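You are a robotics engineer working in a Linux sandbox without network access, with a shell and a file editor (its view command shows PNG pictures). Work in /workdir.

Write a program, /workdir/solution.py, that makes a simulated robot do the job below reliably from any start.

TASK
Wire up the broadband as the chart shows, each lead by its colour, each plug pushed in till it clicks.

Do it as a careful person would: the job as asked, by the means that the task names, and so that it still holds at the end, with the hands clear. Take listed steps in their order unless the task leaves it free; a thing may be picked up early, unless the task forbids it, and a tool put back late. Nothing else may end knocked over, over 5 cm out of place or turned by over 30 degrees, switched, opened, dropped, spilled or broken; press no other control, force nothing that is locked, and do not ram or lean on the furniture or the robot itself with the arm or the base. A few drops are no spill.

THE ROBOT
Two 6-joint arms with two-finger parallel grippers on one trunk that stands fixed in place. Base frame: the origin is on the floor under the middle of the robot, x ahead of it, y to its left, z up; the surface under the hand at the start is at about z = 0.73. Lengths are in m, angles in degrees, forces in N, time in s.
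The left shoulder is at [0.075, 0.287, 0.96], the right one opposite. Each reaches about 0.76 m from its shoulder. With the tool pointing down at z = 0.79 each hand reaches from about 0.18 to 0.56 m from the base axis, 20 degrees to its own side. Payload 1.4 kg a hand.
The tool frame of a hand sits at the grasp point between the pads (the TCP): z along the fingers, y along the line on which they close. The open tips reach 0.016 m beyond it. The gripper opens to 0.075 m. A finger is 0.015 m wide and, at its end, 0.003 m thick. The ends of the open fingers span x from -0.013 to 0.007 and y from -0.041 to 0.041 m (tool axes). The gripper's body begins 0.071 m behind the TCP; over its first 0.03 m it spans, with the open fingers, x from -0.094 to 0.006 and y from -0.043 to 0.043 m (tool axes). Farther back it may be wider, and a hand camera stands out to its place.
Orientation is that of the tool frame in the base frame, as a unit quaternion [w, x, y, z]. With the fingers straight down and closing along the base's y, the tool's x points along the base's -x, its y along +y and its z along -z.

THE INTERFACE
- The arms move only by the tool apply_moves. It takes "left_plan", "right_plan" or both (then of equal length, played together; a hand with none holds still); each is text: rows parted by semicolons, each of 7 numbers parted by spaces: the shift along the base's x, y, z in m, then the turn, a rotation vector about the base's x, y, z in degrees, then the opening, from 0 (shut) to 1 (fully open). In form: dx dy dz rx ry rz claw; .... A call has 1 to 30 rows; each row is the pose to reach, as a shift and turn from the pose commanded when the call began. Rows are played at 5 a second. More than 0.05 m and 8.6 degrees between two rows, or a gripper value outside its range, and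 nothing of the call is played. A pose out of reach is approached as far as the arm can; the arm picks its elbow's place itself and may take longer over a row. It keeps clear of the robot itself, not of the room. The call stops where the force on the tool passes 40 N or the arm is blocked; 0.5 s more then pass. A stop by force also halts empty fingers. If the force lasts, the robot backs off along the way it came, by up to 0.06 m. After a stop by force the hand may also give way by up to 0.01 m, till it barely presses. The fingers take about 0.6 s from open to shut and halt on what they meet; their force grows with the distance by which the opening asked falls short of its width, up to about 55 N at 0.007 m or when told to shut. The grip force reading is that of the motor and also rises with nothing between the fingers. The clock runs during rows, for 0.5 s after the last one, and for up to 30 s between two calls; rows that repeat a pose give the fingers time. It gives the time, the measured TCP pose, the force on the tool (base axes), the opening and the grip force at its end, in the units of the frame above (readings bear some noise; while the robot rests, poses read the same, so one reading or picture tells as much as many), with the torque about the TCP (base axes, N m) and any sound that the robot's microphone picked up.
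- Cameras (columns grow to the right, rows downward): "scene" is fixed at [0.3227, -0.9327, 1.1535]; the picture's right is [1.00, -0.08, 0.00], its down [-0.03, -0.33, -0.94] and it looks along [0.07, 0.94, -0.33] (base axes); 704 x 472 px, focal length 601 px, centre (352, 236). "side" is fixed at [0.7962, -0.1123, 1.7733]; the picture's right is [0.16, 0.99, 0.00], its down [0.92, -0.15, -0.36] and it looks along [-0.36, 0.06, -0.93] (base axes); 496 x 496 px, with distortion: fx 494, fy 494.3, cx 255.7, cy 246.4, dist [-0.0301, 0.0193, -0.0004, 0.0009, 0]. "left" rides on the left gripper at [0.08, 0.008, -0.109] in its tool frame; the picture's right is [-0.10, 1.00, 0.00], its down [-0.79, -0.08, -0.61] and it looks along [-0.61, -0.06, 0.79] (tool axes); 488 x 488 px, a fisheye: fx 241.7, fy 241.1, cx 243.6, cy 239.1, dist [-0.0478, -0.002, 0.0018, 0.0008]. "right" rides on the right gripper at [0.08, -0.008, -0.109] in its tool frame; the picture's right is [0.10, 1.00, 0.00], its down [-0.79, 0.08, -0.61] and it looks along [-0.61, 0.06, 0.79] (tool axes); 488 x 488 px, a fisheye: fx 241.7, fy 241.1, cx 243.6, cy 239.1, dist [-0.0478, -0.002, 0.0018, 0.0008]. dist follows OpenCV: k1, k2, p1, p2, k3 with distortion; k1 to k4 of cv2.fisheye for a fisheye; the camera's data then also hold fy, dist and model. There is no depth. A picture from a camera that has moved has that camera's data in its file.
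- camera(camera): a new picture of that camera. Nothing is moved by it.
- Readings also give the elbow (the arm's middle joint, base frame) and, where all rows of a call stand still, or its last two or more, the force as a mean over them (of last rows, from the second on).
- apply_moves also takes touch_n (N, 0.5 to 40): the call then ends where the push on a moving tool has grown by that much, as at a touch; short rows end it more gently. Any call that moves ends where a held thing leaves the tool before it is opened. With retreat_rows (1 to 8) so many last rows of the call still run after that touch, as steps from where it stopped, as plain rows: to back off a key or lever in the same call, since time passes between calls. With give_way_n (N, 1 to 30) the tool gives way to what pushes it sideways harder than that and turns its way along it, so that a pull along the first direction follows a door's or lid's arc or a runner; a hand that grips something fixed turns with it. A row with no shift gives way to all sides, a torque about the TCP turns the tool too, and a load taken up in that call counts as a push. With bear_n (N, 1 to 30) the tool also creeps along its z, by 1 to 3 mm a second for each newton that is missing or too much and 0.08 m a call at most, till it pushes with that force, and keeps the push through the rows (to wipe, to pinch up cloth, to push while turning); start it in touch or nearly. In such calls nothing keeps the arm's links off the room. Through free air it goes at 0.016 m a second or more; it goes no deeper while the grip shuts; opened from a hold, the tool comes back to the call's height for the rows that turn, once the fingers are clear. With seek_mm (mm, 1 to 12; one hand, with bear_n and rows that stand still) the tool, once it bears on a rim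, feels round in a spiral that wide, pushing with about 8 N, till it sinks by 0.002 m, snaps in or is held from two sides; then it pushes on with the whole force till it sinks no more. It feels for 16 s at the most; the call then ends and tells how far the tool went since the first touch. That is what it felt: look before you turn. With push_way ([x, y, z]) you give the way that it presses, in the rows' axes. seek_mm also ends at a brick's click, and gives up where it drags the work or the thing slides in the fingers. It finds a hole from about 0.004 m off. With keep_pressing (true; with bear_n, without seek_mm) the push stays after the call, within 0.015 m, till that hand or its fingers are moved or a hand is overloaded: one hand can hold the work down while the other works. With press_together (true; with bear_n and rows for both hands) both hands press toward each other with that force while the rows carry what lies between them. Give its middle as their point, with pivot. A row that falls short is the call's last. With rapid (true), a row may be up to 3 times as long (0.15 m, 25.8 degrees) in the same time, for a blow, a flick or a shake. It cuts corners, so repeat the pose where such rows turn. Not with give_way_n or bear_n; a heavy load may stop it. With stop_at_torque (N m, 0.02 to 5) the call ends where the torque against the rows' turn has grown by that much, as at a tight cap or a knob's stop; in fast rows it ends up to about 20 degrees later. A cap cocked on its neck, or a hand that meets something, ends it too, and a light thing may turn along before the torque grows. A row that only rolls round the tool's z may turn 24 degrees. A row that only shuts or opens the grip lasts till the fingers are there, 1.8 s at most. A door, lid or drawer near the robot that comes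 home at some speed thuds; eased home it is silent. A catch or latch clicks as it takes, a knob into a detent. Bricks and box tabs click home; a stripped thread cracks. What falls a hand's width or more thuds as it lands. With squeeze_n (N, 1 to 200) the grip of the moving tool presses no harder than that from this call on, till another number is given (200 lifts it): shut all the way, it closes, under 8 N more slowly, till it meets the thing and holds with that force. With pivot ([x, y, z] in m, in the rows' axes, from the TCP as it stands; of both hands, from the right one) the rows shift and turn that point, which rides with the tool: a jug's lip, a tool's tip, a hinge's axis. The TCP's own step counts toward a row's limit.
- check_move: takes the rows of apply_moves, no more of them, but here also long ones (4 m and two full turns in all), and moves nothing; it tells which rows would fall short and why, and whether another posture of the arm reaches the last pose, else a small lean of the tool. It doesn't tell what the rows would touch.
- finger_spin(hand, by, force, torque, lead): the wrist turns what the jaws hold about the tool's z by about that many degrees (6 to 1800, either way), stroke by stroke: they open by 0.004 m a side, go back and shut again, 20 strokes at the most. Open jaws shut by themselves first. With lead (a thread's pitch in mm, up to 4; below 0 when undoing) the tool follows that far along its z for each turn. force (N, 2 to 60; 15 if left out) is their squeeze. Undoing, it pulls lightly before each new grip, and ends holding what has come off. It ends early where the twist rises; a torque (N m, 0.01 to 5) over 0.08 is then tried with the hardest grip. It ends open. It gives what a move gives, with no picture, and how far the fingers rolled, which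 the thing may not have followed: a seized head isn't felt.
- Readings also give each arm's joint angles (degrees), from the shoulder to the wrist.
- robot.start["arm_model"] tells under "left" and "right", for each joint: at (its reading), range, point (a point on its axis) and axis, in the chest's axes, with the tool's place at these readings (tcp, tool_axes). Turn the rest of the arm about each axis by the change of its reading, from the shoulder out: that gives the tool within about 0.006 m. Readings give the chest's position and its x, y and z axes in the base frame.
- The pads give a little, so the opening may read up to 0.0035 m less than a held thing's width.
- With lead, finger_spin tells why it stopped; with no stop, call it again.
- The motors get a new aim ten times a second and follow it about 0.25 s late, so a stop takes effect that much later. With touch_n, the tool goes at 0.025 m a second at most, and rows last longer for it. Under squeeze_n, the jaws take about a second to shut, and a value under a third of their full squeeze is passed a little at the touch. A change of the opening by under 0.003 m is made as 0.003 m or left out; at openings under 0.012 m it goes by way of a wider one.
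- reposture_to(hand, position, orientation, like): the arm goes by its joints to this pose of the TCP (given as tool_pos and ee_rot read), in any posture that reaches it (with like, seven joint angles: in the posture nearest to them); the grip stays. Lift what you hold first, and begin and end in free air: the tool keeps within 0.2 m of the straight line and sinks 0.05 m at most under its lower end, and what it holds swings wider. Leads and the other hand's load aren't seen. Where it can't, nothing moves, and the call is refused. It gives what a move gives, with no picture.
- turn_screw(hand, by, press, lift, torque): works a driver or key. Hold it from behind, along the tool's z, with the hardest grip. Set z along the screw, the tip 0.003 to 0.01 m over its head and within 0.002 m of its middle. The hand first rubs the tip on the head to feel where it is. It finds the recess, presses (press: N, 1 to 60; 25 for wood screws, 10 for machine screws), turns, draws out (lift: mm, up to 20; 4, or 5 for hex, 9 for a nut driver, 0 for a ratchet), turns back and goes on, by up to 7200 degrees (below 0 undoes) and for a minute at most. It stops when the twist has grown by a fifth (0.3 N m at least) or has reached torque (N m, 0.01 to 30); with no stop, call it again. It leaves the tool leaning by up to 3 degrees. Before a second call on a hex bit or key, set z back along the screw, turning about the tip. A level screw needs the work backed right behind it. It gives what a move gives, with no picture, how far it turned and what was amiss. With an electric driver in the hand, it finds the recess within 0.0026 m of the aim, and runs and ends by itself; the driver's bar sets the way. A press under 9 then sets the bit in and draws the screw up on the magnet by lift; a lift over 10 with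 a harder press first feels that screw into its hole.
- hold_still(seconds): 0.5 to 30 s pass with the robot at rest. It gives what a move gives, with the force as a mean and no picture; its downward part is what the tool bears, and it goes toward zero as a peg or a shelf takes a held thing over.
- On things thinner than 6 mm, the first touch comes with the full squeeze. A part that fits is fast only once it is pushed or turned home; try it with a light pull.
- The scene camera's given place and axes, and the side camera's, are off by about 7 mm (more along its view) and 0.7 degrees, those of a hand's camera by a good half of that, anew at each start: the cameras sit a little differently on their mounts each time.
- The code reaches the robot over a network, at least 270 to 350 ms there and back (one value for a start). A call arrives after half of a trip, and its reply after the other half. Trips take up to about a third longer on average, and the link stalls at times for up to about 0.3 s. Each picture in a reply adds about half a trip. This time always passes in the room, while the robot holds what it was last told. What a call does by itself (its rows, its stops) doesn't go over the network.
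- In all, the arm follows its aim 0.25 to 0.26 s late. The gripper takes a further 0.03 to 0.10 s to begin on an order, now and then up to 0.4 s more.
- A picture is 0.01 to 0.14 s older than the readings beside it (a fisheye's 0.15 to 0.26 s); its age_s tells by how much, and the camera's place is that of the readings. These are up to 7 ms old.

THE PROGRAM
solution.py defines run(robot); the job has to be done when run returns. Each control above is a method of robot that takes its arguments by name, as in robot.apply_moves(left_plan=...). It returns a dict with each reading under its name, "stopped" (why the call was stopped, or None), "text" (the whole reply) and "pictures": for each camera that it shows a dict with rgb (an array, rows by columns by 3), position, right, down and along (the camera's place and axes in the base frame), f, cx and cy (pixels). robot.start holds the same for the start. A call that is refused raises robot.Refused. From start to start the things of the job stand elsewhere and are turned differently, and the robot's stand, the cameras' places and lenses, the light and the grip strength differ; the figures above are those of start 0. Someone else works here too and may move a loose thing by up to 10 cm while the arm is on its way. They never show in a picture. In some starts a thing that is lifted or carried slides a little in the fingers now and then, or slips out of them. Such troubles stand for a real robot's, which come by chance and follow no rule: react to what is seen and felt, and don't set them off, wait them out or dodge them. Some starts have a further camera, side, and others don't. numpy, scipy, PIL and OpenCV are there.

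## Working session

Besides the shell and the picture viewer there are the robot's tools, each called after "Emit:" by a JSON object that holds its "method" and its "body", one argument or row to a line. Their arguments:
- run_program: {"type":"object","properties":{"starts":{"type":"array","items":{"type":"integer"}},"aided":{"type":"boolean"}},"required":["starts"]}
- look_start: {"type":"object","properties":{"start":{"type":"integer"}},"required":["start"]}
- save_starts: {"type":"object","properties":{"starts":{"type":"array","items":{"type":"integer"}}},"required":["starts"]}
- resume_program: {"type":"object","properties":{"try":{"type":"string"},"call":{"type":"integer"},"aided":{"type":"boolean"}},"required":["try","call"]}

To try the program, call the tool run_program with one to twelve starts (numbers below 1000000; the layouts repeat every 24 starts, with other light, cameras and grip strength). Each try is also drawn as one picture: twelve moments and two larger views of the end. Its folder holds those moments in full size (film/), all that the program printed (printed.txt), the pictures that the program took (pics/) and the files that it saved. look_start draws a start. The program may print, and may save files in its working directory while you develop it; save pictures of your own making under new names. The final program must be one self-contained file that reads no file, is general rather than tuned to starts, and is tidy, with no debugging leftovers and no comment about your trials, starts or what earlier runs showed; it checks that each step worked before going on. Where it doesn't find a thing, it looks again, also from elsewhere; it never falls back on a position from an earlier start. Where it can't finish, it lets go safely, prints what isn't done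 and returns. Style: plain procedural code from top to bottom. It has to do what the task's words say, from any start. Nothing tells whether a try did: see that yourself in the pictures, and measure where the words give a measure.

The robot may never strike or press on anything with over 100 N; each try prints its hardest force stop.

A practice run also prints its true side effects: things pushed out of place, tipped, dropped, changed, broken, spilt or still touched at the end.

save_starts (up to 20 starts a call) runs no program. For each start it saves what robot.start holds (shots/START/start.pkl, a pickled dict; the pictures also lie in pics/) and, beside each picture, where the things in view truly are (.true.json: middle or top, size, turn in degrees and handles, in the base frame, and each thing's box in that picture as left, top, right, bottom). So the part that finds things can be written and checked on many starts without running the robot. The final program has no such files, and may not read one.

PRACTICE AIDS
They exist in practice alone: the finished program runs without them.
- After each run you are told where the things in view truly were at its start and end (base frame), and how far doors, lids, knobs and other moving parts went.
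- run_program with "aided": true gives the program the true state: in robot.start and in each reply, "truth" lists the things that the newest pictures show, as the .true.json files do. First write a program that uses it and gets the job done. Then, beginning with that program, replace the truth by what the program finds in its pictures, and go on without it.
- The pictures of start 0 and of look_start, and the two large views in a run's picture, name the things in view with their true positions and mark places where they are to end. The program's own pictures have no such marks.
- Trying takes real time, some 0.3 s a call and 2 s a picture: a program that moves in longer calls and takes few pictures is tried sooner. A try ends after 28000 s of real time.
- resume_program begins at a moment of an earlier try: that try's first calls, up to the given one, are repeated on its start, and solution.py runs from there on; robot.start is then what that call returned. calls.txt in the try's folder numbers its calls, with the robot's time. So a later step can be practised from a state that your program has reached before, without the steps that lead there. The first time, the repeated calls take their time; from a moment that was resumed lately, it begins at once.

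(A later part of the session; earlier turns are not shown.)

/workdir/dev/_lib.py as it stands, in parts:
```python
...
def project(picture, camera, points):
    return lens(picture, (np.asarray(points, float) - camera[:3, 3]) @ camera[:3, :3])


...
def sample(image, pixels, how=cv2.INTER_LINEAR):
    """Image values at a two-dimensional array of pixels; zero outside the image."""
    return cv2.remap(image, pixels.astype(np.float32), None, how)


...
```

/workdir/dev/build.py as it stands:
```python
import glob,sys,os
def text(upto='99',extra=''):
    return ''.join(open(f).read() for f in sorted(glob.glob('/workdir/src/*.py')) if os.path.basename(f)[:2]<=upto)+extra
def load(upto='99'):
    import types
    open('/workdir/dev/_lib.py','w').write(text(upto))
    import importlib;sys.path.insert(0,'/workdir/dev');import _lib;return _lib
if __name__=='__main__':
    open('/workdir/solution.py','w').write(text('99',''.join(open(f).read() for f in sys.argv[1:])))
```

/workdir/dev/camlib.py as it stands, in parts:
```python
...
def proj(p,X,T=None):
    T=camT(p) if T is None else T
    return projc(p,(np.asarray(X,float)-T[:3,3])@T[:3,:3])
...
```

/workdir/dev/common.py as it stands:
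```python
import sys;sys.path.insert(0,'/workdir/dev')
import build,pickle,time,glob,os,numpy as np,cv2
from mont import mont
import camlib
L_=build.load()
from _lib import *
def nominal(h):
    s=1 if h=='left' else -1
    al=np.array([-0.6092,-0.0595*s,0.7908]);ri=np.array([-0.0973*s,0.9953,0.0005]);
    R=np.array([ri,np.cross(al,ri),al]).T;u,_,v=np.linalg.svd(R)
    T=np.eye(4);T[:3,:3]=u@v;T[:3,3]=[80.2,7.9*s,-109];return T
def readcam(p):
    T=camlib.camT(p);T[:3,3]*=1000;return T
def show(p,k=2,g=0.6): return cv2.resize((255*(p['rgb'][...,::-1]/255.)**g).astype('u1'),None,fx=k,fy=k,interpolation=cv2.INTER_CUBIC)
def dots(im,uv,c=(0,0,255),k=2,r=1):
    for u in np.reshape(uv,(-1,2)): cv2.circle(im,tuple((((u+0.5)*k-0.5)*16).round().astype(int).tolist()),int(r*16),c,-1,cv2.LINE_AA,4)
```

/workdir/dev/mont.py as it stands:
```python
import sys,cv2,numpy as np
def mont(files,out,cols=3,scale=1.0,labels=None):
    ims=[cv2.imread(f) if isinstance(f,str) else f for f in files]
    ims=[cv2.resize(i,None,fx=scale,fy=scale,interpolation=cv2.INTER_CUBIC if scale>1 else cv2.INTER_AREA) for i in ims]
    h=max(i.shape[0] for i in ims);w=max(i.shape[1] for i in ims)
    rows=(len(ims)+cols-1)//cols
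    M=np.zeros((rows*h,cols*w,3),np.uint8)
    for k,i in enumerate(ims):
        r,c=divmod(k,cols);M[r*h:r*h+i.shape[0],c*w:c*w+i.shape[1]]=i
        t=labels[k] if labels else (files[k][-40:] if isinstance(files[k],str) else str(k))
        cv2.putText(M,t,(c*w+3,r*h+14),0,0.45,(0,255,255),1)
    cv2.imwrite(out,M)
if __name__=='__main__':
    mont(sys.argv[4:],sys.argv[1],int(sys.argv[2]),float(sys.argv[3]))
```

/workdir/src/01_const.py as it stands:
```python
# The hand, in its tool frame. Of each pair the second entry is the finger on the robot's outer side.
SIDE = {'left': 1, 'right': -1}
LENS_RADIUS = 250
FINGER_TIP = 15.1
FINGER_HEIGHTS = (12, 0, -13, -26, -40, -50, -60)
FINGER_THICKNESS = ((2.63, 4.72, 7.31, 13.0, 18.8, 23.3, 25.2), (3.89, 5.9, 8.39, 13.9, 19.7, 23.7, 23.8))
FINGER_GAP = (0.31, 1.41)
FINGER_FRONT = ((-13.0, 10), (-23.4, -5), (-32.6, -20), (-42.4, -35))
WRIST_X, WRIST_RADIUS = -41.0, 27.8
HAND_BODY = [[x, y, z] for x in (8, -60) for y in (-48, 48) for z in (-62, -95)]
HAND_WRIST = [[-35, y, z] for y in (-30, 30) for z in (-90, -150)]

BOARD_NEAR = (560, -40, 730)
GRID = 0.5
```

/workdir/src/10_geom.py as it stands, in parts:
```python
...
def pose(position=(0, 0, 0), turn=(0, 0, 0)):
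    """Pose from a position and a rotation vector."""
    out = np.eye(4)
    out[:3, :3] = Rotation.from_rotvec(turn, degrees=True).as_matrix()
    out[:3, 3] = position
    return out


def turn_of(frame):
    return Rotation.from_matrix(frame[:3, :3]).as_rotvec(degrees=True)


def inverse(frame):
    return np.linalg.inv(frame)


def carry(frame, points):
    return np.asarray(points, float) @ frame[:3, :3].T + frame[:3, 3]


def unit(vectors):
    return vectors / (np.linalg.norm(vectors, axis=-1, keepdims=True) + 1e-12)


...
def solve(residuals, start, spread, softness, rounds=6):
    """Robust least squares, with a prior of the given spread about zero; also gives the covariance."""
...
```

View /workdir/view/a.png

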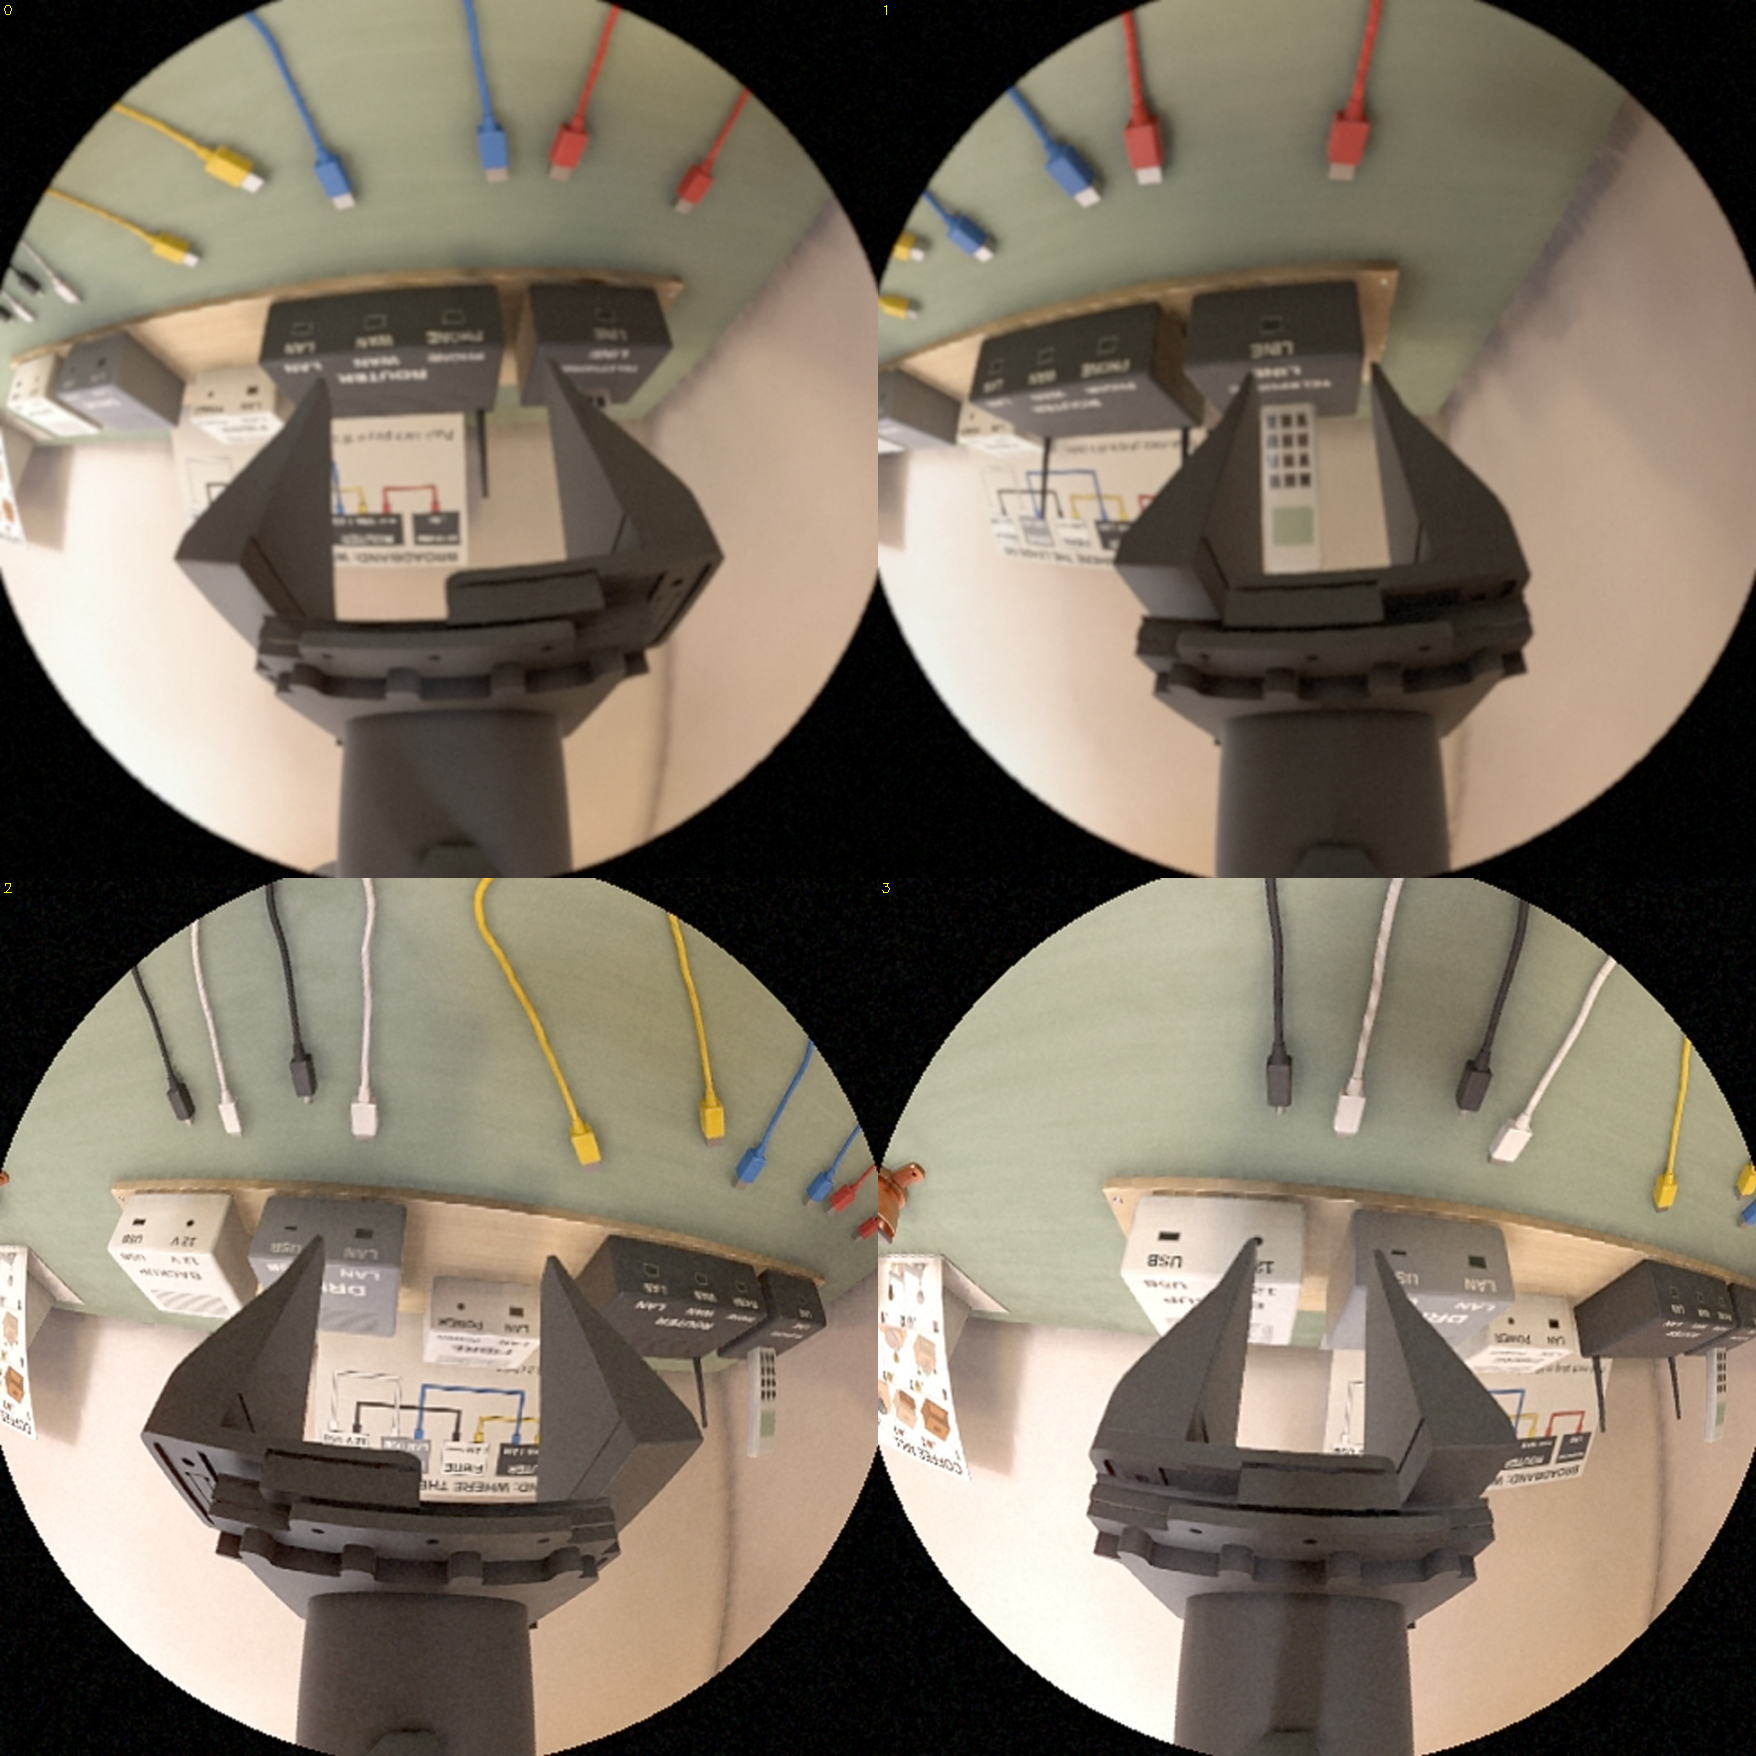

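```bash
cd /workdir; python dev/arm.py 2>&1 | grep -v raw | head -40; python - <<'E'
import pickle,json,glob
for s in (1,4,7,10,11,12,19):
    for f in sorted(glob.glob('/workdir/shots/%d/pics/*.true.json'%s)):
        t=json.load(open(f)); t=t if isinstance(t,list) else t.get('things',t)
        c=[x for x in t if 'chart' in x['name'] and 'wiring' in x['name']]
        if c: print(s,c[0]['centre'],c[0]['yaw']);break
st=pickle.load(open('/workdir/shots/0/start.pkl','rb'))
print(st['arm_model']); print(st.keys())
E
```

```text
005_start4 [560.5 -45.4  -2.1] [ 2.6 -0.1 -0.5 -2.6  1.7 -1.1] [-1.9 -0.2  0.5  1.6  0.6  5.6]
   rms [0.76 0.92 1.03 0.21 0.17 0.15] max [2.4 2.7 4.9 0.6 0.5 0.4]
       [0.4192, 0.2026, 0.8998] [-0.1  0.7  1.2 -0.2 -0.2  0.1] [0.46 0.37 0.58 0.05 0.15 0.07]
       [0.4601, 0.201, 0.8315] [-0.   0.6  1.2 -0.2 -0.2  0. ] [0.39 0.3  0.41 0.05 0.13 0.08]
       [0.5165, 0.2012, 0.7915] [-0.5 -1.3  0.8 -0.1  0.1 -0.1] [0.21 0.2  0.23 0.04 0.12 0.07]
       [0.5081, 0.2, 0.7971] [-0.3 -1.2  0.8 -0.   0.4  0. ] [0.25 0.22 0.3  0.04 0.15 0.09]
       [0.5201, 0.2002, 0.8219] [ 0.4  0.8  0.8 -0.1 -0.1  0.1] [0.23 0.17 0.22 0.05 0.11 0.05]
       [0.4813, 0.1977, 0.9304] [-0.8  1.1  0.9 -0.2  0.   0. ] [0.37 0.25 0.33 0.04 0.11 0.06]
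       [0.4208, 0.1092, 0.9023] [ 1.2  0.9  1.2 -0.1 -0.2  0.1] [0.37 0.33 0.46 0.04 0.12 0.06]
       [0.4579, 0.1056, 0.8306] [ 0.1 -0.4  1.  -0.1 -0.3 -0.3] [0.24 0.31 0.31 0.03 0.09 0.06]
       [0.5181, 0.1105, 0.7909] [-0.4 -0.7  0.8 -0.1  0.  -0.1] [0.21 0.19 0.21 0.03 0.1  0.05]
       [0.5075, 0.1097, 0.7958] [-0.4 -0.7  0.2  0.   0.3 -0.1] [0.2  0.2  0.27 0.04 0.13 0.07]
       [0.5196, 0.1116, 0.8216] [ 1.3  0.8  0.4 -0.1 -0.2  0. ] [0.17 0.16 0.25 0.04 0.11 0.04]
       [0.4813, 0.1099, 0.9309] [-0.   1.2  0.8 -0.  -0.  -0. ] [0.3  0.22 0.28 0.03 0.09 0.05]
006_start1 [ 557.8 -100.    -2.5] [ 2.4 -0.5  0.2 -3.4  0.3  0.7] [-3.2 -0.1  0.7  1.7 -2.5 -2.2]
   rms [0.38 0.71 1.09 0.26 0.15 0.12] max [0.7 1.2 1.9 0.4 0.3 0.2]
006_start10 [566.5  78.3   0.9] [-1.4 -0.  -0.1 -0.8 -1.4 -0. ] [ 0.  -0.9  0.8 -3.4 -1.9  0.6]
   rms [0.55 0.64 1.2  0.26 0.07 0.15] max [1.2 1.  1.9 0.4 0.2 0.4]
006_start11 [560.  -18.4   1.4] [-0.8 -0.3  0.5  1.1  1.1 -1.2] [ 1.7 -0.4  0.2 -1.7  0.6 -0.7]
   rms [0.46 0.61 0.98 0.19 0.09 0.12] max [1.  1.  2.1 0.3 0.2 0.2]
006_start12 [565.6 -59.8   1.7] [-2.2 -0.   0.2  1.4  0.2 -1.1] [ 0.7 -0.4 -0.  -2.8 -3.4  1.7]
   rms [0.88 0.82 0.88 0.15 0.13 0.11] max [1.9 1.5 1.5 0.3 0.3 0.2]
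006_start19 [511.7 -71.7   1.2] [-1.4 -0.   0.5  0.7 -0.7  0.1] [ 1.  -0.7  0.8 -2.3 -0.2 -0.7]
   rms [0.3  0.77 1.26 0.3  0.09 0.1 ] max [0.7 1.4 1.9 0.5 0.3 0.2]
006_start7 [552.2   4.2  -1.2] [ 0.7  0.   0.1 -0.  -1.7  5.8] [-1.1 -0.5  1.2  2.   1.3 -2. ]
   rms [0.31 0.72 0.83 0.24 0.08 0.11] max [0.5 1.2 1.5 0.4 0.2 0.3]
{'left': {'at': [40.61, 10.3, 0.0, 84.14, 85.44, 90.04, 40.55], 'range': [[-148.0, 173.0], [-88.0, 118.0], [0.0, 0.0], [2.0, 175.0], [-88.0, 88.0], [2.0, 178.0], [-118.0, 118.0]], 'point': [[0.06, 0.3, -0.0409], [0.0752, 0.287, 0.0], [0.0752, 0.287, 0.0], [0.111, 0.2562, 0.2597], [0.3, 0.0942, 0.3006], [0.3301, 0.0684, 0.2267], [0.3002, 0.0941, 0.1913]], 'axis': [[0.0, 0.0, -1.0], [0.6509, 0.7592, 0.0], [0.0, 0.0, 0.0], [0.6509, 0.7592, 0.0], [0.6509, 0.7592, 0.0], [0.7592, -0.6509, 0.0021], [-0.0021, 0.0008, 1.0]], 'slides': [False, False, False, False, False, False, False], 'tcp': [0.2564, 0.0941, 0.0602], 'tool_axes': [[-1.0, 0.0011, -0.0021], [0.0011, 1.0, -0.0008], [0.0021, -0.0008, -1.0]]}, 'right': {'at': [25.93, 6.74, 0.0, 96.74, 76.41, 89.8, 25.94], 'range': [[-148.0, 173.0], [-88.0, 118.0], [0.0, 0.0], [2.0, 175.0], [-88.0, 88.0], [2.0, 178.0], [-118.0, 118.0]], 'point': [[0.06, -0.3, -0.0409], [0.078, -0.2912, 0.0], [0.078, -0.2912, 0.0], [0.1059, -0.2777, 0.2622], [0.3327, -0.1674, 0.2634], [0.3683, -0.15, 0.1895], [0.3328, -0.1672, 0.1541]], 'axis': [[0.0, 0.0, 1.0], [-0.4373, 0.8993, 0.0], [0.0, 0.0, 0.0], [-0.4373, 0.8993, 0.0], [-0.4373, 0.8993, 0.0], [-0.8993, -0.4373, -0.0018], [0.0001, 0.004, -1.0]], 'slides': [False, False, False, False, False, False, False], 'tcp': [0.2888, -0.1667, 0.0231], 'tool_axes': [[-1.0, 0.0001, -0.0001], [0.0001, 1.0, 0.004], [0.0001, 0.004, -1.0]]}}
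dict_keys(['stopped', 'text', 'time_s', 'left_tool_pos', 'left_ee_rot', 'left_contact_force', 'left_torque', 'left_grip_width', 'left_grip_force', 'left_joint angles', 'left_elbow', 'right_tool_pos', 'right_ee_rot', 'right_contact_force', 'right_torque', 'right_grip_width', 'right_grip_force', 'right_joint angles', 'right_elbow', 'chest position', 'chest axes', 'pictures', 'arm_model'])
```

```bash
cd /workdir; ls shots/1 shots/1/pics; python - <<'E'
import pickle,json,glob
for s in range(24):
    names={}
    for f in sorted(glob.glob('/workdir/shots/%d/**/*.true.json'%s,recursive=True)):
        t=json.load(open(f))
        if s==1: print(f,type(t), str(t)[:300])
E
```

```text
shots/1:
pics
start.pkl

shots/1/pics:
000_left.json
000_left.png
000_left.true.json
000_right.json
000_right.png
000_right.true.json
000_scene.json
000_scene.png
000_scene.true.json
000_side.json
000_side.png
000_side.true.json
/workdir/shots/1/pics/000_left.true.json <class 'dict'> {'time_s': 0.0, 'things': [{'name': 'yellow lead', 'centre': [0.351, -0.116, 0.732], 'corners': [[0.276, -0.13, 0.732], [0.322, -0.185, 0.732], [0.46, -0.097, 0.736], [0.404, -0.019, 0.736]], 'top_z': 0.736, 'box': [122, 136, 226, 233]}, {'name': 'yellow plug', 'centre': [0.423, -0.005, 0.736], 'siz
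/workdir/shots/1/pics/000_right.true.json <class 'dict'> {'time_s': 0.0, 'things': [{'name': 'yellow lead', 'centre': [0.351, -0.116, 0.732], 'corners': [[0.276, -0.13, 0.732], [0.322, -0.185, 0.732], [0.46, -0.097, 0.736], [0.404, -0.019, 0.736]], 'top_z': 0.736, 'box': [272, 123, 355, 219]}, {'name': 'yellow plug', 'centre': [0.423, -0.005, 0.736], 'siz
/workdir/shots/1/pics/000_scene.true.json <class 'dict'> {'time_s': 0.0, 'things': [{'name': 'yellow lead', 'centre': [0.351, -0.116, 0.732], 'corners': [[0.276, -0.13, 0.732], [0.322, -0.185, 0.732], [0.46, -0.097, 0.736], [0.404, -0.019, 0.736]], 'top_z': 0.736, 'box': [249, 314, 366, 373]}, {'name': 'yellow plug', 'centre': [0.423, -0.005, 0.736], 'siz
/workdir/shots/1/pics/000_side.true.json <class 'dict'> {'time_s': 0.0, 'things': [{'name': 'yellow lead', 'centre': [0.351, -0.116, 0.732], 'corners': [[0.276, -0.13, 0.732], [0.322, -0.185, 0.732], [0.46, -0.097, 0.736], [0.404, -0.019, 0.736]], 'top_z': 0.736, 'box': [257, 228, 344, 279]}, {'name': 'yellow plug', 'centre': [0.423, -0.005, 0.736], 'siz
```

```bash
cd /workdir; cat > dev/layouts.py <<'E'
import pickle,json,glob,numpy as np
def things(s):
    out=[]
    for f in sorted(glob.glob('/workdir/shots/%d/pics/*.true.json'%s)):
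        for t in json.load(open(f))['things']:
            if not any(o['name']==t['name'] and o['centre']==t['centre'] for o in out): out.append(t)
    return out
if __name__=='__main__':
    for s in range(24):
        T=things(s);c=[t for t in T if t['name']=='wiring chart']
        print(s,[(t['centre'],t['yaw'],t['size']) for t in c],len([t for t in T if 'plug' in t['name']]),sorted({t['name'] for t in T if 'plug' not in t['name'] and 'lead' not in t['name']}))
E
python dev/layouts.py
```

```text
0 [] 10 []
1 [] 10 []
2 [] 10 ['thumb nut']
3 [] 10 ['thumb nut']
4 [] 10 []
5 [] 10 []
6 [] 10 []
7 [] 10 []
8 [] 10 []
9 [] 10 []
10 [] 10 ['thumb nut']
11 [] 10 []
12 [] 10 ['thumb nut']
13 [] 10 []
14 [] 10 ['thumb nut']
15 [] 10 ['thumb nut']
16 [] 10 ['thumb nut']
17 [] 10 []
18 [] 10 []
19 [] 10 []
20 [] 10 []
21 [] 10 []
22 [] 10 []
23 [] 10 ['thumb nut']
```

```bash
cd /workdir; python - <<'E'
import re
s=open('src/10_geom.py').read()
s=s.replace("Rotation.from_rotvec(turn, degrees=True).as_matrix()\n    out[:3, 3]","cv2.Rodrigues(np.radians(np.array(turn, float)))[0]\n    out[:3, 3]")
open('src/10_geom.py','w').write(s)
E
cat > src/40_arm.py <<'E'


# ---------------------------------------------------------------- the arms' geometry

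def difference(a, b):
    """The shift and turn that take pose b to pose a."""
    return np.r_[a[:3, 3] - b[:3, 3], turn_of(a @ inverse(b))]


def arm_model(start, hand):
    """The arm's six joints and its tool in the base frame, at the start's readings."""
    model = start['arm_model'][hand]
    chest = pose(np.array(start['chest position']) * 1000)
    chest[:3, :3] = np.transpose(start['chest axes'])
    tool = pose(np.array(model['tcp']) * 1000, Rotation.from_matrix(np.transpose(model['tool_axes'])).as_rotvec(degrees=True))
    return {'at': np.array(model['at'])[JOINTS], 'range': np.array(model['range'])[JOINTS], 'tool': chest @ tool,
            'axes': unit(np.array(model['axis'])[JOINTS] @ chest[:3, :3].T),
            'points': carry(chest, np.array(model['point'])[JOINTS] * 1000)}


def arm_pose(model, angles):
    """The tool's pose at these joint angles, and how a degree of each joint shifts and turns it."""
    frame, axes, points = np.eye(4), [], []
    for axis, point, change in zip(model['axes'], model['points'], angles - model['at']):
        axes.append(frame[:3, :3] @ axis)
        points.append(carry(frame, point))
        frame = frame @ pose(point, axis * change) @ pose(-point)
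    tool = frame @ model['tool']
    return tool, np.c_[np.radians(np.cross(axes, tool[:3, 3] - np.array(points))), axes].T


def arm_angles(model, tool):
    """Joint angles for a pose of the tool, and how many degrees they keep from the limits (below zero: out of reach)."""
    angles = model['at'].copy()
    low, high = model['range'].T
    for _ in range(40):
        reached, slopes = arm_pose(model, angles)
        error = difference(tool, reached)
        if np.abs(error).max() < 0.01:
            return angles, min((angles - low).min(), (high - angles).min(), STRAIGHT_ELBOW - angles[2])
        step = np.linalg.solve(slopes.T @ slopes + 0.002 * np.eye(6), slopes.T @ error)
        angles = np.clip(angles + step * min(1, 20 / np.abs(step).max()), low - 15, high + 15)
    return angles, -15


def tilted(pitch, yaw=0):
    """The tool with its fingers pointing down and, by the pitch, ahead; they close across the heading."""
    return pose(turn=(0, 0, yaw)) @ pose(turn=(0, 180 - pitch, 0))
E
cat >> src/01_const.py <<'E'
JOINTS = [0, 1, 3, 4, 5, 6]
STRAIGHT_ELBOW = 170
E
cat > /tmp/r.py <<'E'
import sys;sys.path.insert(0,'dev')
from common import *
import layouts
st=pickle.load(open('shots/0/start.pkl','rb'))
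M={h:arm_model(st,h) for h in SIDE}
for h in SIDE:
  for x in (554,654,670):
    for y in (380,200,100,0,-100,-200,-300,-540):
        out=[]
        for p in (25,35,45,55):
            a,m=arm_angles(M[h],pose([x,y,787])@tilted(p)); out.append('%5.0f (el %3.0f w %4.0f %4.0f)'%(m,a[2],a[3],a[4]))
        print(h,x,y,*out)
print(arm_angles(M['left'],pose([520,-60,820])@tilted(25,20)))
E
python /tmp/r.py
```

```text
left 554 380    63 (el  83 w   25   86)    72 (el  98 w    6   84)    60 (el 110 w  -13   82)    50 (el 120 w  -33   80)
left 554 200    62 (el  82 w   26   95)    74 (el  96 w    7   97)    61 (el 109 w  -12  100)    52 (el 118 w  -31  102)
left 554 100    54 (el  68 w   34  100)    69 (el  84 w   15  104)    70 (el  97 w   -4  108)    63 (el 107 w  -23  112)
left 554 0    30 (el  32 w   53  103)    57 (el  60 w   29  109)    63 (el  76 w   10  115)    58 (el  88 w   -9  120)
left 554 -100   -15 (el  22 w   55  106)   -15 (el  29 w   44  113)    30 (el  32 w   35  120)    50 (el  56 w   11  126)
left 554 -200   -15 (el  15 w   43  107)   -15 (el  17 w   45  115)   -15 (el  24 w   37  122)   -15 (el  30 w   22  129)
left 554 -300   -15 (el  12 w   40  108)   -15 (el  11 w   41  115)   -15 (el  -2 w   43  123)   -15 (el  18 w   25  130)
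left 554 -540   -15 (el   9 w   55  106)   -15 (el   9 w   49  113)   -15 (el   9 w   41  120)   -15 (el   9 w   32  127)
left 654 380   -15 (el  22 w   54   87)    54 (el  56 w   26   85)    62 (el  76 w    4   84)    65 (el  89 w  -17   82)
left 654 200   -15 (el   0 w   64   94)    52 (el  54 w   27   96)    61 (el  74 w    5   98)    64 (el  87 w  -16  100)
left 654 100   -15 (el  30 w   47   98)    25 (el  27 w   42  102)    54 (el  59 w   14  105)    58 (el  75 w   -8  108)
left 654 0   -15 (el  19 w   52  101)   -15 (el  27 w   40  106)   -15 (el   8 w   41  111)    46 (el  49 w    8  116)
left 654 -100   -15 (el  14 w   34  103)   -15 (el  16 w   40  109)   -15 (el  23 w   32  115)   -15 (el  -5 w   28  119)
left 654 -200   -15 (el  12 w   41  105)   -15 (el  12 w   30  111)   -15 (el  -3 w   38  117)   -15 (el  18 w   21  124)
left 654 -300   -15 (el  10 w   48  106)   -15 (el  10 w   39  112)   -15 (el  11 w   28  118)   -15 (el  11 w   17  123)
left 654 -540   -15 (el   8 w   57  105)   -15 (el   8 w   51  111)   -15 (el   8 w   44  117)   -15 (el   8 w   35  123)
left 670 380   -15 (el  16 w   55   87)    43 (el  45 w   31   85)    58 (el  68 w    7   84)    62 (el  83 w  -14   83)
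left 670 200   -15 (el  -2 w   64   94)    40 (el  42 w   33   96)    57 (el  67 w    8   98)    61 (el  81 w  -13   99)
left 670 100   -15 (el  28 w   48   98)   -15 (el  -3 w   55  101)    48 (el  50 w   18  105)    55 (el  68 w   -4  108)
left 670 0   -15 (el  18 w   50  101)   -15 (el  25 w   40  106)   -15 (el  -4 w   44  110)    36 (el  38 w   14  115)
left 670 -100   -15 (el  33 w   23  103)   -15 (el  15 w   35  108)   -15 (el  21 w   32  115)   -15 (el  30 w   14  119)
left 670 -200   -15 (el  11 w   42  105)   -15 (el  12 w   32  110)   -15 (el  10 w   33  117)   -15 (el  17 w   18  122)
left 670 -300   -15 (el  10 w   48  105)   -15 (el  10 w   39  112)   -15 (el  11 w   29  118)   -15 (el  11 w   18  123)
left 670 -540   -15 (el   7 w   57  104)   -15 (el   8 w   51  110)   -15 (el   8 w   44  117)   -15 (el   8 w   36  123)
right 554 380   -15 (el  24 w   50  108)   -15 (el  25 w   43  115)   -15 (el  27 w   32  123)   -15 (el  30 w   13  129)
right 554 200   -15 (el  26 w   50  107)   -15 (el  29 w   40  115)   -15 (el  -4 w   45  121)   -15 (el   2 w   39  130)
right 554 100   -15 (el  29 w   50  106)   -15 (el  -3 w   60  113)    30 (el  32 w   35  120)    50 (el  56 w   11  126)
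right 554 0    30 (el  32 w   53  103)    57 (el  60 w   29  109)    63 (el  76 w   10  115)    58 (el  88 w   -9  120)
right 554 -100    54 (el  68 w   34  100)    69 (el  84 w   15  104)    70 (el  97 w   -4  108)    63 (el 107 w  -23  112)
right 554 -200    63 (el  82 w   25   95)    74 (el  96 w    7   97)    61 (el 109 w  -12  100)    52 (el 118 w  -32  102)
right 554 -300    65 (el  86 w   23   90)    70 (el 100 w    4   90)    58 (el 112 w  -15   90)    48 (el 122 w  -35   90)
right 554 -540    49 (el  58 w   39   79)    65 (el  77 w   19   74)    67 (el  90 w    1   69)    62 (el 101 w  -18   64)
right 654 380   -15 (el  22 w   49  105)   -15 (el  22 w   42  112)   -15 (el  23 w   34  119)   -15 (el  23 w   24  125)
right 654 200   -15 (el  24 w   48  105)   -15 (el  24 w   39  111)   -15 (el  25 w   30  118)   -15 (el  31 w   10  122)
right 654 100   -15 (el  25 w   48  104)   -15 (el  26 w   39  109)   -15 (el  31 w   23  115)   -15 (el  -1 w   33  121)
right 654 0   -15 (el  27 w   48  101)   -15 (el  31 w   36  106)   -15 (el   8 w   41  111)    46 (el  49 w    8  116)
right 654 -100   -15 (el  30 w   47   98)    25 (el  27 w   42  102)    54 (el  59 w   14  105)    58 (el  75 w   -8  108)
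right 654 -200   -15 (el   2 w   64   94)    52 (el  54 w   27   96)    61 (el  74 w    5   98)    64 (el  87 w  -16  100)
right 654 -300    13 (el  15 w   57   90)    57 (el  60 w   23   90)    63 (el  78 w    2   90)    66 (el  91 w  -18   90)
right 654 -540   -15 (el  15 w   51   81)   -15 (el  25 w   42   76)    47 (el  49 w   20   72)    55 (el  67 w   -3   69)
right 670 380   -15 (el  22 w   49  105)   -15 (el  22 w   42  111)   -15 (el  22 w   33  118)   -15 (el  23 w   24  124)
right 670 200   -15 (el  23 w   48  105)   -15 (el  24 w   39  111)   -15 (el  24 w   29  117)   -15 (el  29 w   13  122)
right 670 100   -15 (el  24 w   47  103)   -15 (el  25 w   38  109)   -15 (el  29 w   25  114)   -15 (el  -4 w   31  119)
right 670 0   -15 (el  26 w   47  101)   -15 (el  29 w   37  106)   -15 (el  -3 w   44  110)    36 (el  38 w   14  115)
right 670 -100   -15 (el  29 w   46   98)   -15 (el  -1 w   54  101)    48 (el  50 w   18  105)    55 (el  68 w   -4  108)
right 670 -200   -15 (el  11 w   58   94)    40 (el  42 w   33   96)    57 (el  67 w    8   98)    61 (el  81 w  -13   99)
right 670 -300   -15 (el  -0 w   64   90)    48 (el  50 w   28   90)    60 (el  72 w    5   90)    63 (el  86 w  -15   90)
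right 670 -540   -15 (el  12 w   51   81)   -15 (el  21 w   43   77)    34 (el  36 w   26   73)    51 (el  60 w    1   69)
(array([ 40.6438,  74.7846,  22.726 ,  67.8687, 111.5429,  57.7734]), -15)
```

```bash
cd /workdir; sed -i 's/, STRAIGHT_ELBOW - angles\[2\])/)/' src/40_arm.py; sed -i '/STRAIGHT_ELBOW/d' src/01_const.py; cat > /tmp/v.py <<'E'
import sys;sys.path.insert(0,'dev')
from common import *
ims=[]
for s in (0,3,5,9,13,17):
    st=pickle.load(open('shots/%d/start.pkl'%s,'rb'))
    p=st['pictures']['scene']
    for h in('right',):
        c=np.array(st['pictures'][h]['position']);t=np.array(st[h+'_tool_pos'])
        uv=camlib.proj(p,(c+t)/2+[0,0,0.0]);d=np.linalg.norm(c-p['position'])
        k=d/p['f']*1000*2.5
        A=np.array([[k,0,300-k*uv[0]],[0,k,300-k*uv[1]]])
        im=cv2.warpAffine((255*(p['rgb'][...,::-1]/255.)**0.6).astype('u1'),A,(600,600),flags=cv2.INTER_CUBIC)
        u=camlib.proj(p,np.array([c,t]))@A[:,:2].T+A[:,2]
        for x in u: cv2.circle(im,tuple(x.astype(int).tolist()),3,(0,0,255),-1)
        ims.append(im)
mont(ims,'view/a.png',3,1)
st=pickle.load(open('shots/0/start.pkl','rb'))
M={h:arm_model(st,h) for h in SIDE}
for x in (625,635,645,655):
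  for y in (0,25,50,75):
    print(x,y,[ (p,int(arm_angles(M['left'],pose([x,y,786])@tilted(p))[1])) for p in (35,40,43,46,49,52,55)])
E
python /tmp/v.py
```

```text
625 0 [(35, -15), (40, 19), (43, 35), (46, 44), (49, 49), (52, 51), (55, 53)]
625 25 [(35, -15), (40, 39), (43, 47), (46, 52), (49, 53), (52, 55), (55, 56)]
625 50 [(35, 32), (40, 48), (43, 53), (46, 55), (49, 57), (52, 58), (55, 59)]
625 75 [(35, 43), (40, 54), (43, 56), (46, 58), (49, 59), (52, 60), (55, 61)]
635 0 [(35, -15), (40, -15), (43, 24), (46, 37), (49, 45), (52, 49), (55, 50)]
635 25 [(35, -15), (40, 29), (43, 40), (46, 48), (49, 51), (52, 53), (55, 54)]
635 50 [(35, -15), (40, 42), (43, 50), (46, 53), (49, 54), (52, 56), (55, 57)]
635 75 [(35, 35), (40, 50), (43, 54), (46, 56), (49, 57), (52, 58), (55, 59)]
645 0 [(35, -15), (40, -15), (43, -15), (46, 27), (49, 38), (52, 46), (55, 48)]
645 25 [(35, -15), (40, -15), (43, 31), (46, 41), (49, 48), (52, 50), (55, 52)]
645 50 [(35, -15), (40, 33), (43, 43), (46, 50), (49, 52), (52, 54), (55, 55)]
645 75 [(35, 21), (40, 44), (43, 51), (46, 53), (49, 55), (52, 56), (55, 57)]
655 0 [(35, -15), (40, -15), (43, -15), (46, -15), (49, 29), (52, 39), (55, 45)]
655 25 [(35, -15), (40, -15), (43, -15), (46, 33), (49, 42), (52, 48), (55, 49)]
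655 50 [(35, -15), (40, 16), (43, 35), (46, 44), (49, 49), (52, 51), (55, 53)]
655 75 [(35, -15), (40, 35), (43, 45), (46, 51), (49, 53), (52, 54), (55, 55)]
```

View /workdir/view/a.png

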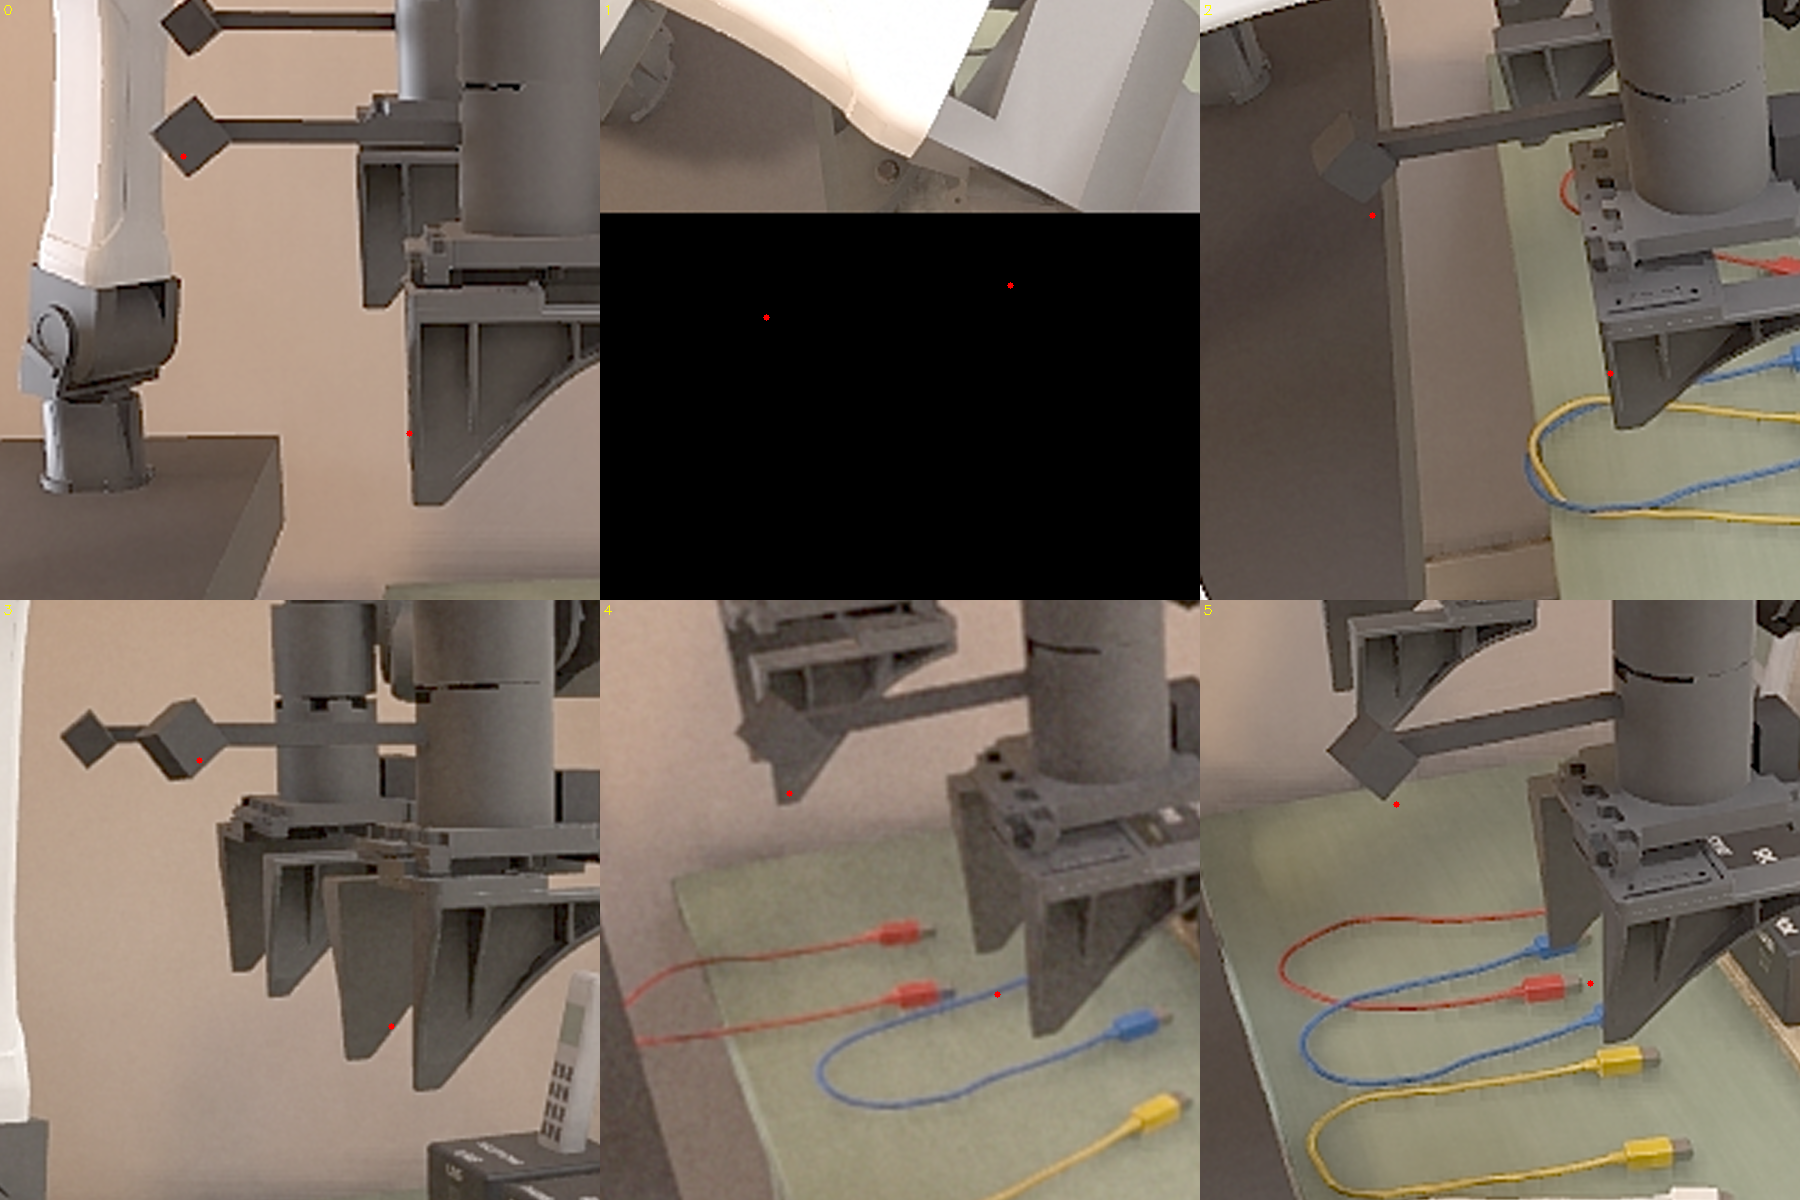

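```bash
cd /workdir; cat > dev/plugdata.py <<'E'
from common import *
DB=pickle.load(open('/workdir/dev/DB.pkl','rb'))
BP={'005_start4':(560.5,-45.4,-2.1),'006_start1':(557.8,-100,-2.5),'006_start10':(566.5,78.3,.9),'006_start11':(560,-18.4,1.4),'006_start12':(565.6,-59.8,1.7),'006_start19':(511.7,-71.7,1.2),'006_start7':(552.2,4.2,-1.2)}
def kind_of(t): return {15:'RJ45',12:'barrel',16:'USB-A',13:'USB-C'}[round(t['size'][0]*1000)]
def plugs(d):
    b=BP[d['run']];B=pose([b[0],b[1],730],[0,0,b[2]])
    return [(t['name'].split()[0],kind_of(t),inverse(B)@pose(np.array(t['centre'])*1000,[0,0,t['yaw']+90])) for t in d['truth'] if 'plug' in t['name']]
E
cat > /tmp/v.py <<'E'
import sys;sys.path.insert(0,'dev')
from plugdata import *
C={}
for d in DB:
    if d['n']<6: continue
    for c,k,P in plugs(d):
        e=carry(inverse(P),d['T'][:3,3]);uv=project(d['pic'],d['T'],carry(P,[[-30,0,0],[30,0,0]]))
        if np.hypot(*(uv-243).T).max()<235 and uv[:,1].max()<190: C.setdefault(k,[]).append((np.linalg.norm(e),e,d,P,c))
ims=[];lab=[]
H={'RJ45':6.5,'barrel':6,'USB-A':5,'USB-C':4.5}
for k in C:
    for _,e,d,P,c in sorted(C[k],key=lambda t:t[0]+abs(t[1][0])*0.7)[:6]:
        xs=np.arange(35,-35,-0.15);ys=np.arange(20,-20,-0.15)
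        X=np.stack(np.broadcast_arrays(xs[:,None],ys[None],H[k]),-1)
        im=sample(d['pic']['rgb'],project(d['pic'],d['T'],carry(P,X)),cv2.INTER_CUBIC)[...,::-1].copy()
        for x in range(-30,31,10): cv2.line(im,(0,int((35-x)/.15)),(20,int((35-x)/.15)),(0,0,0))
        ims.append(im);lab.append(k+str(e.round()))
mont(ims,'view/a.png',6,1,lab)
E
python /tmp/v.py
```

```text
(no output)
```

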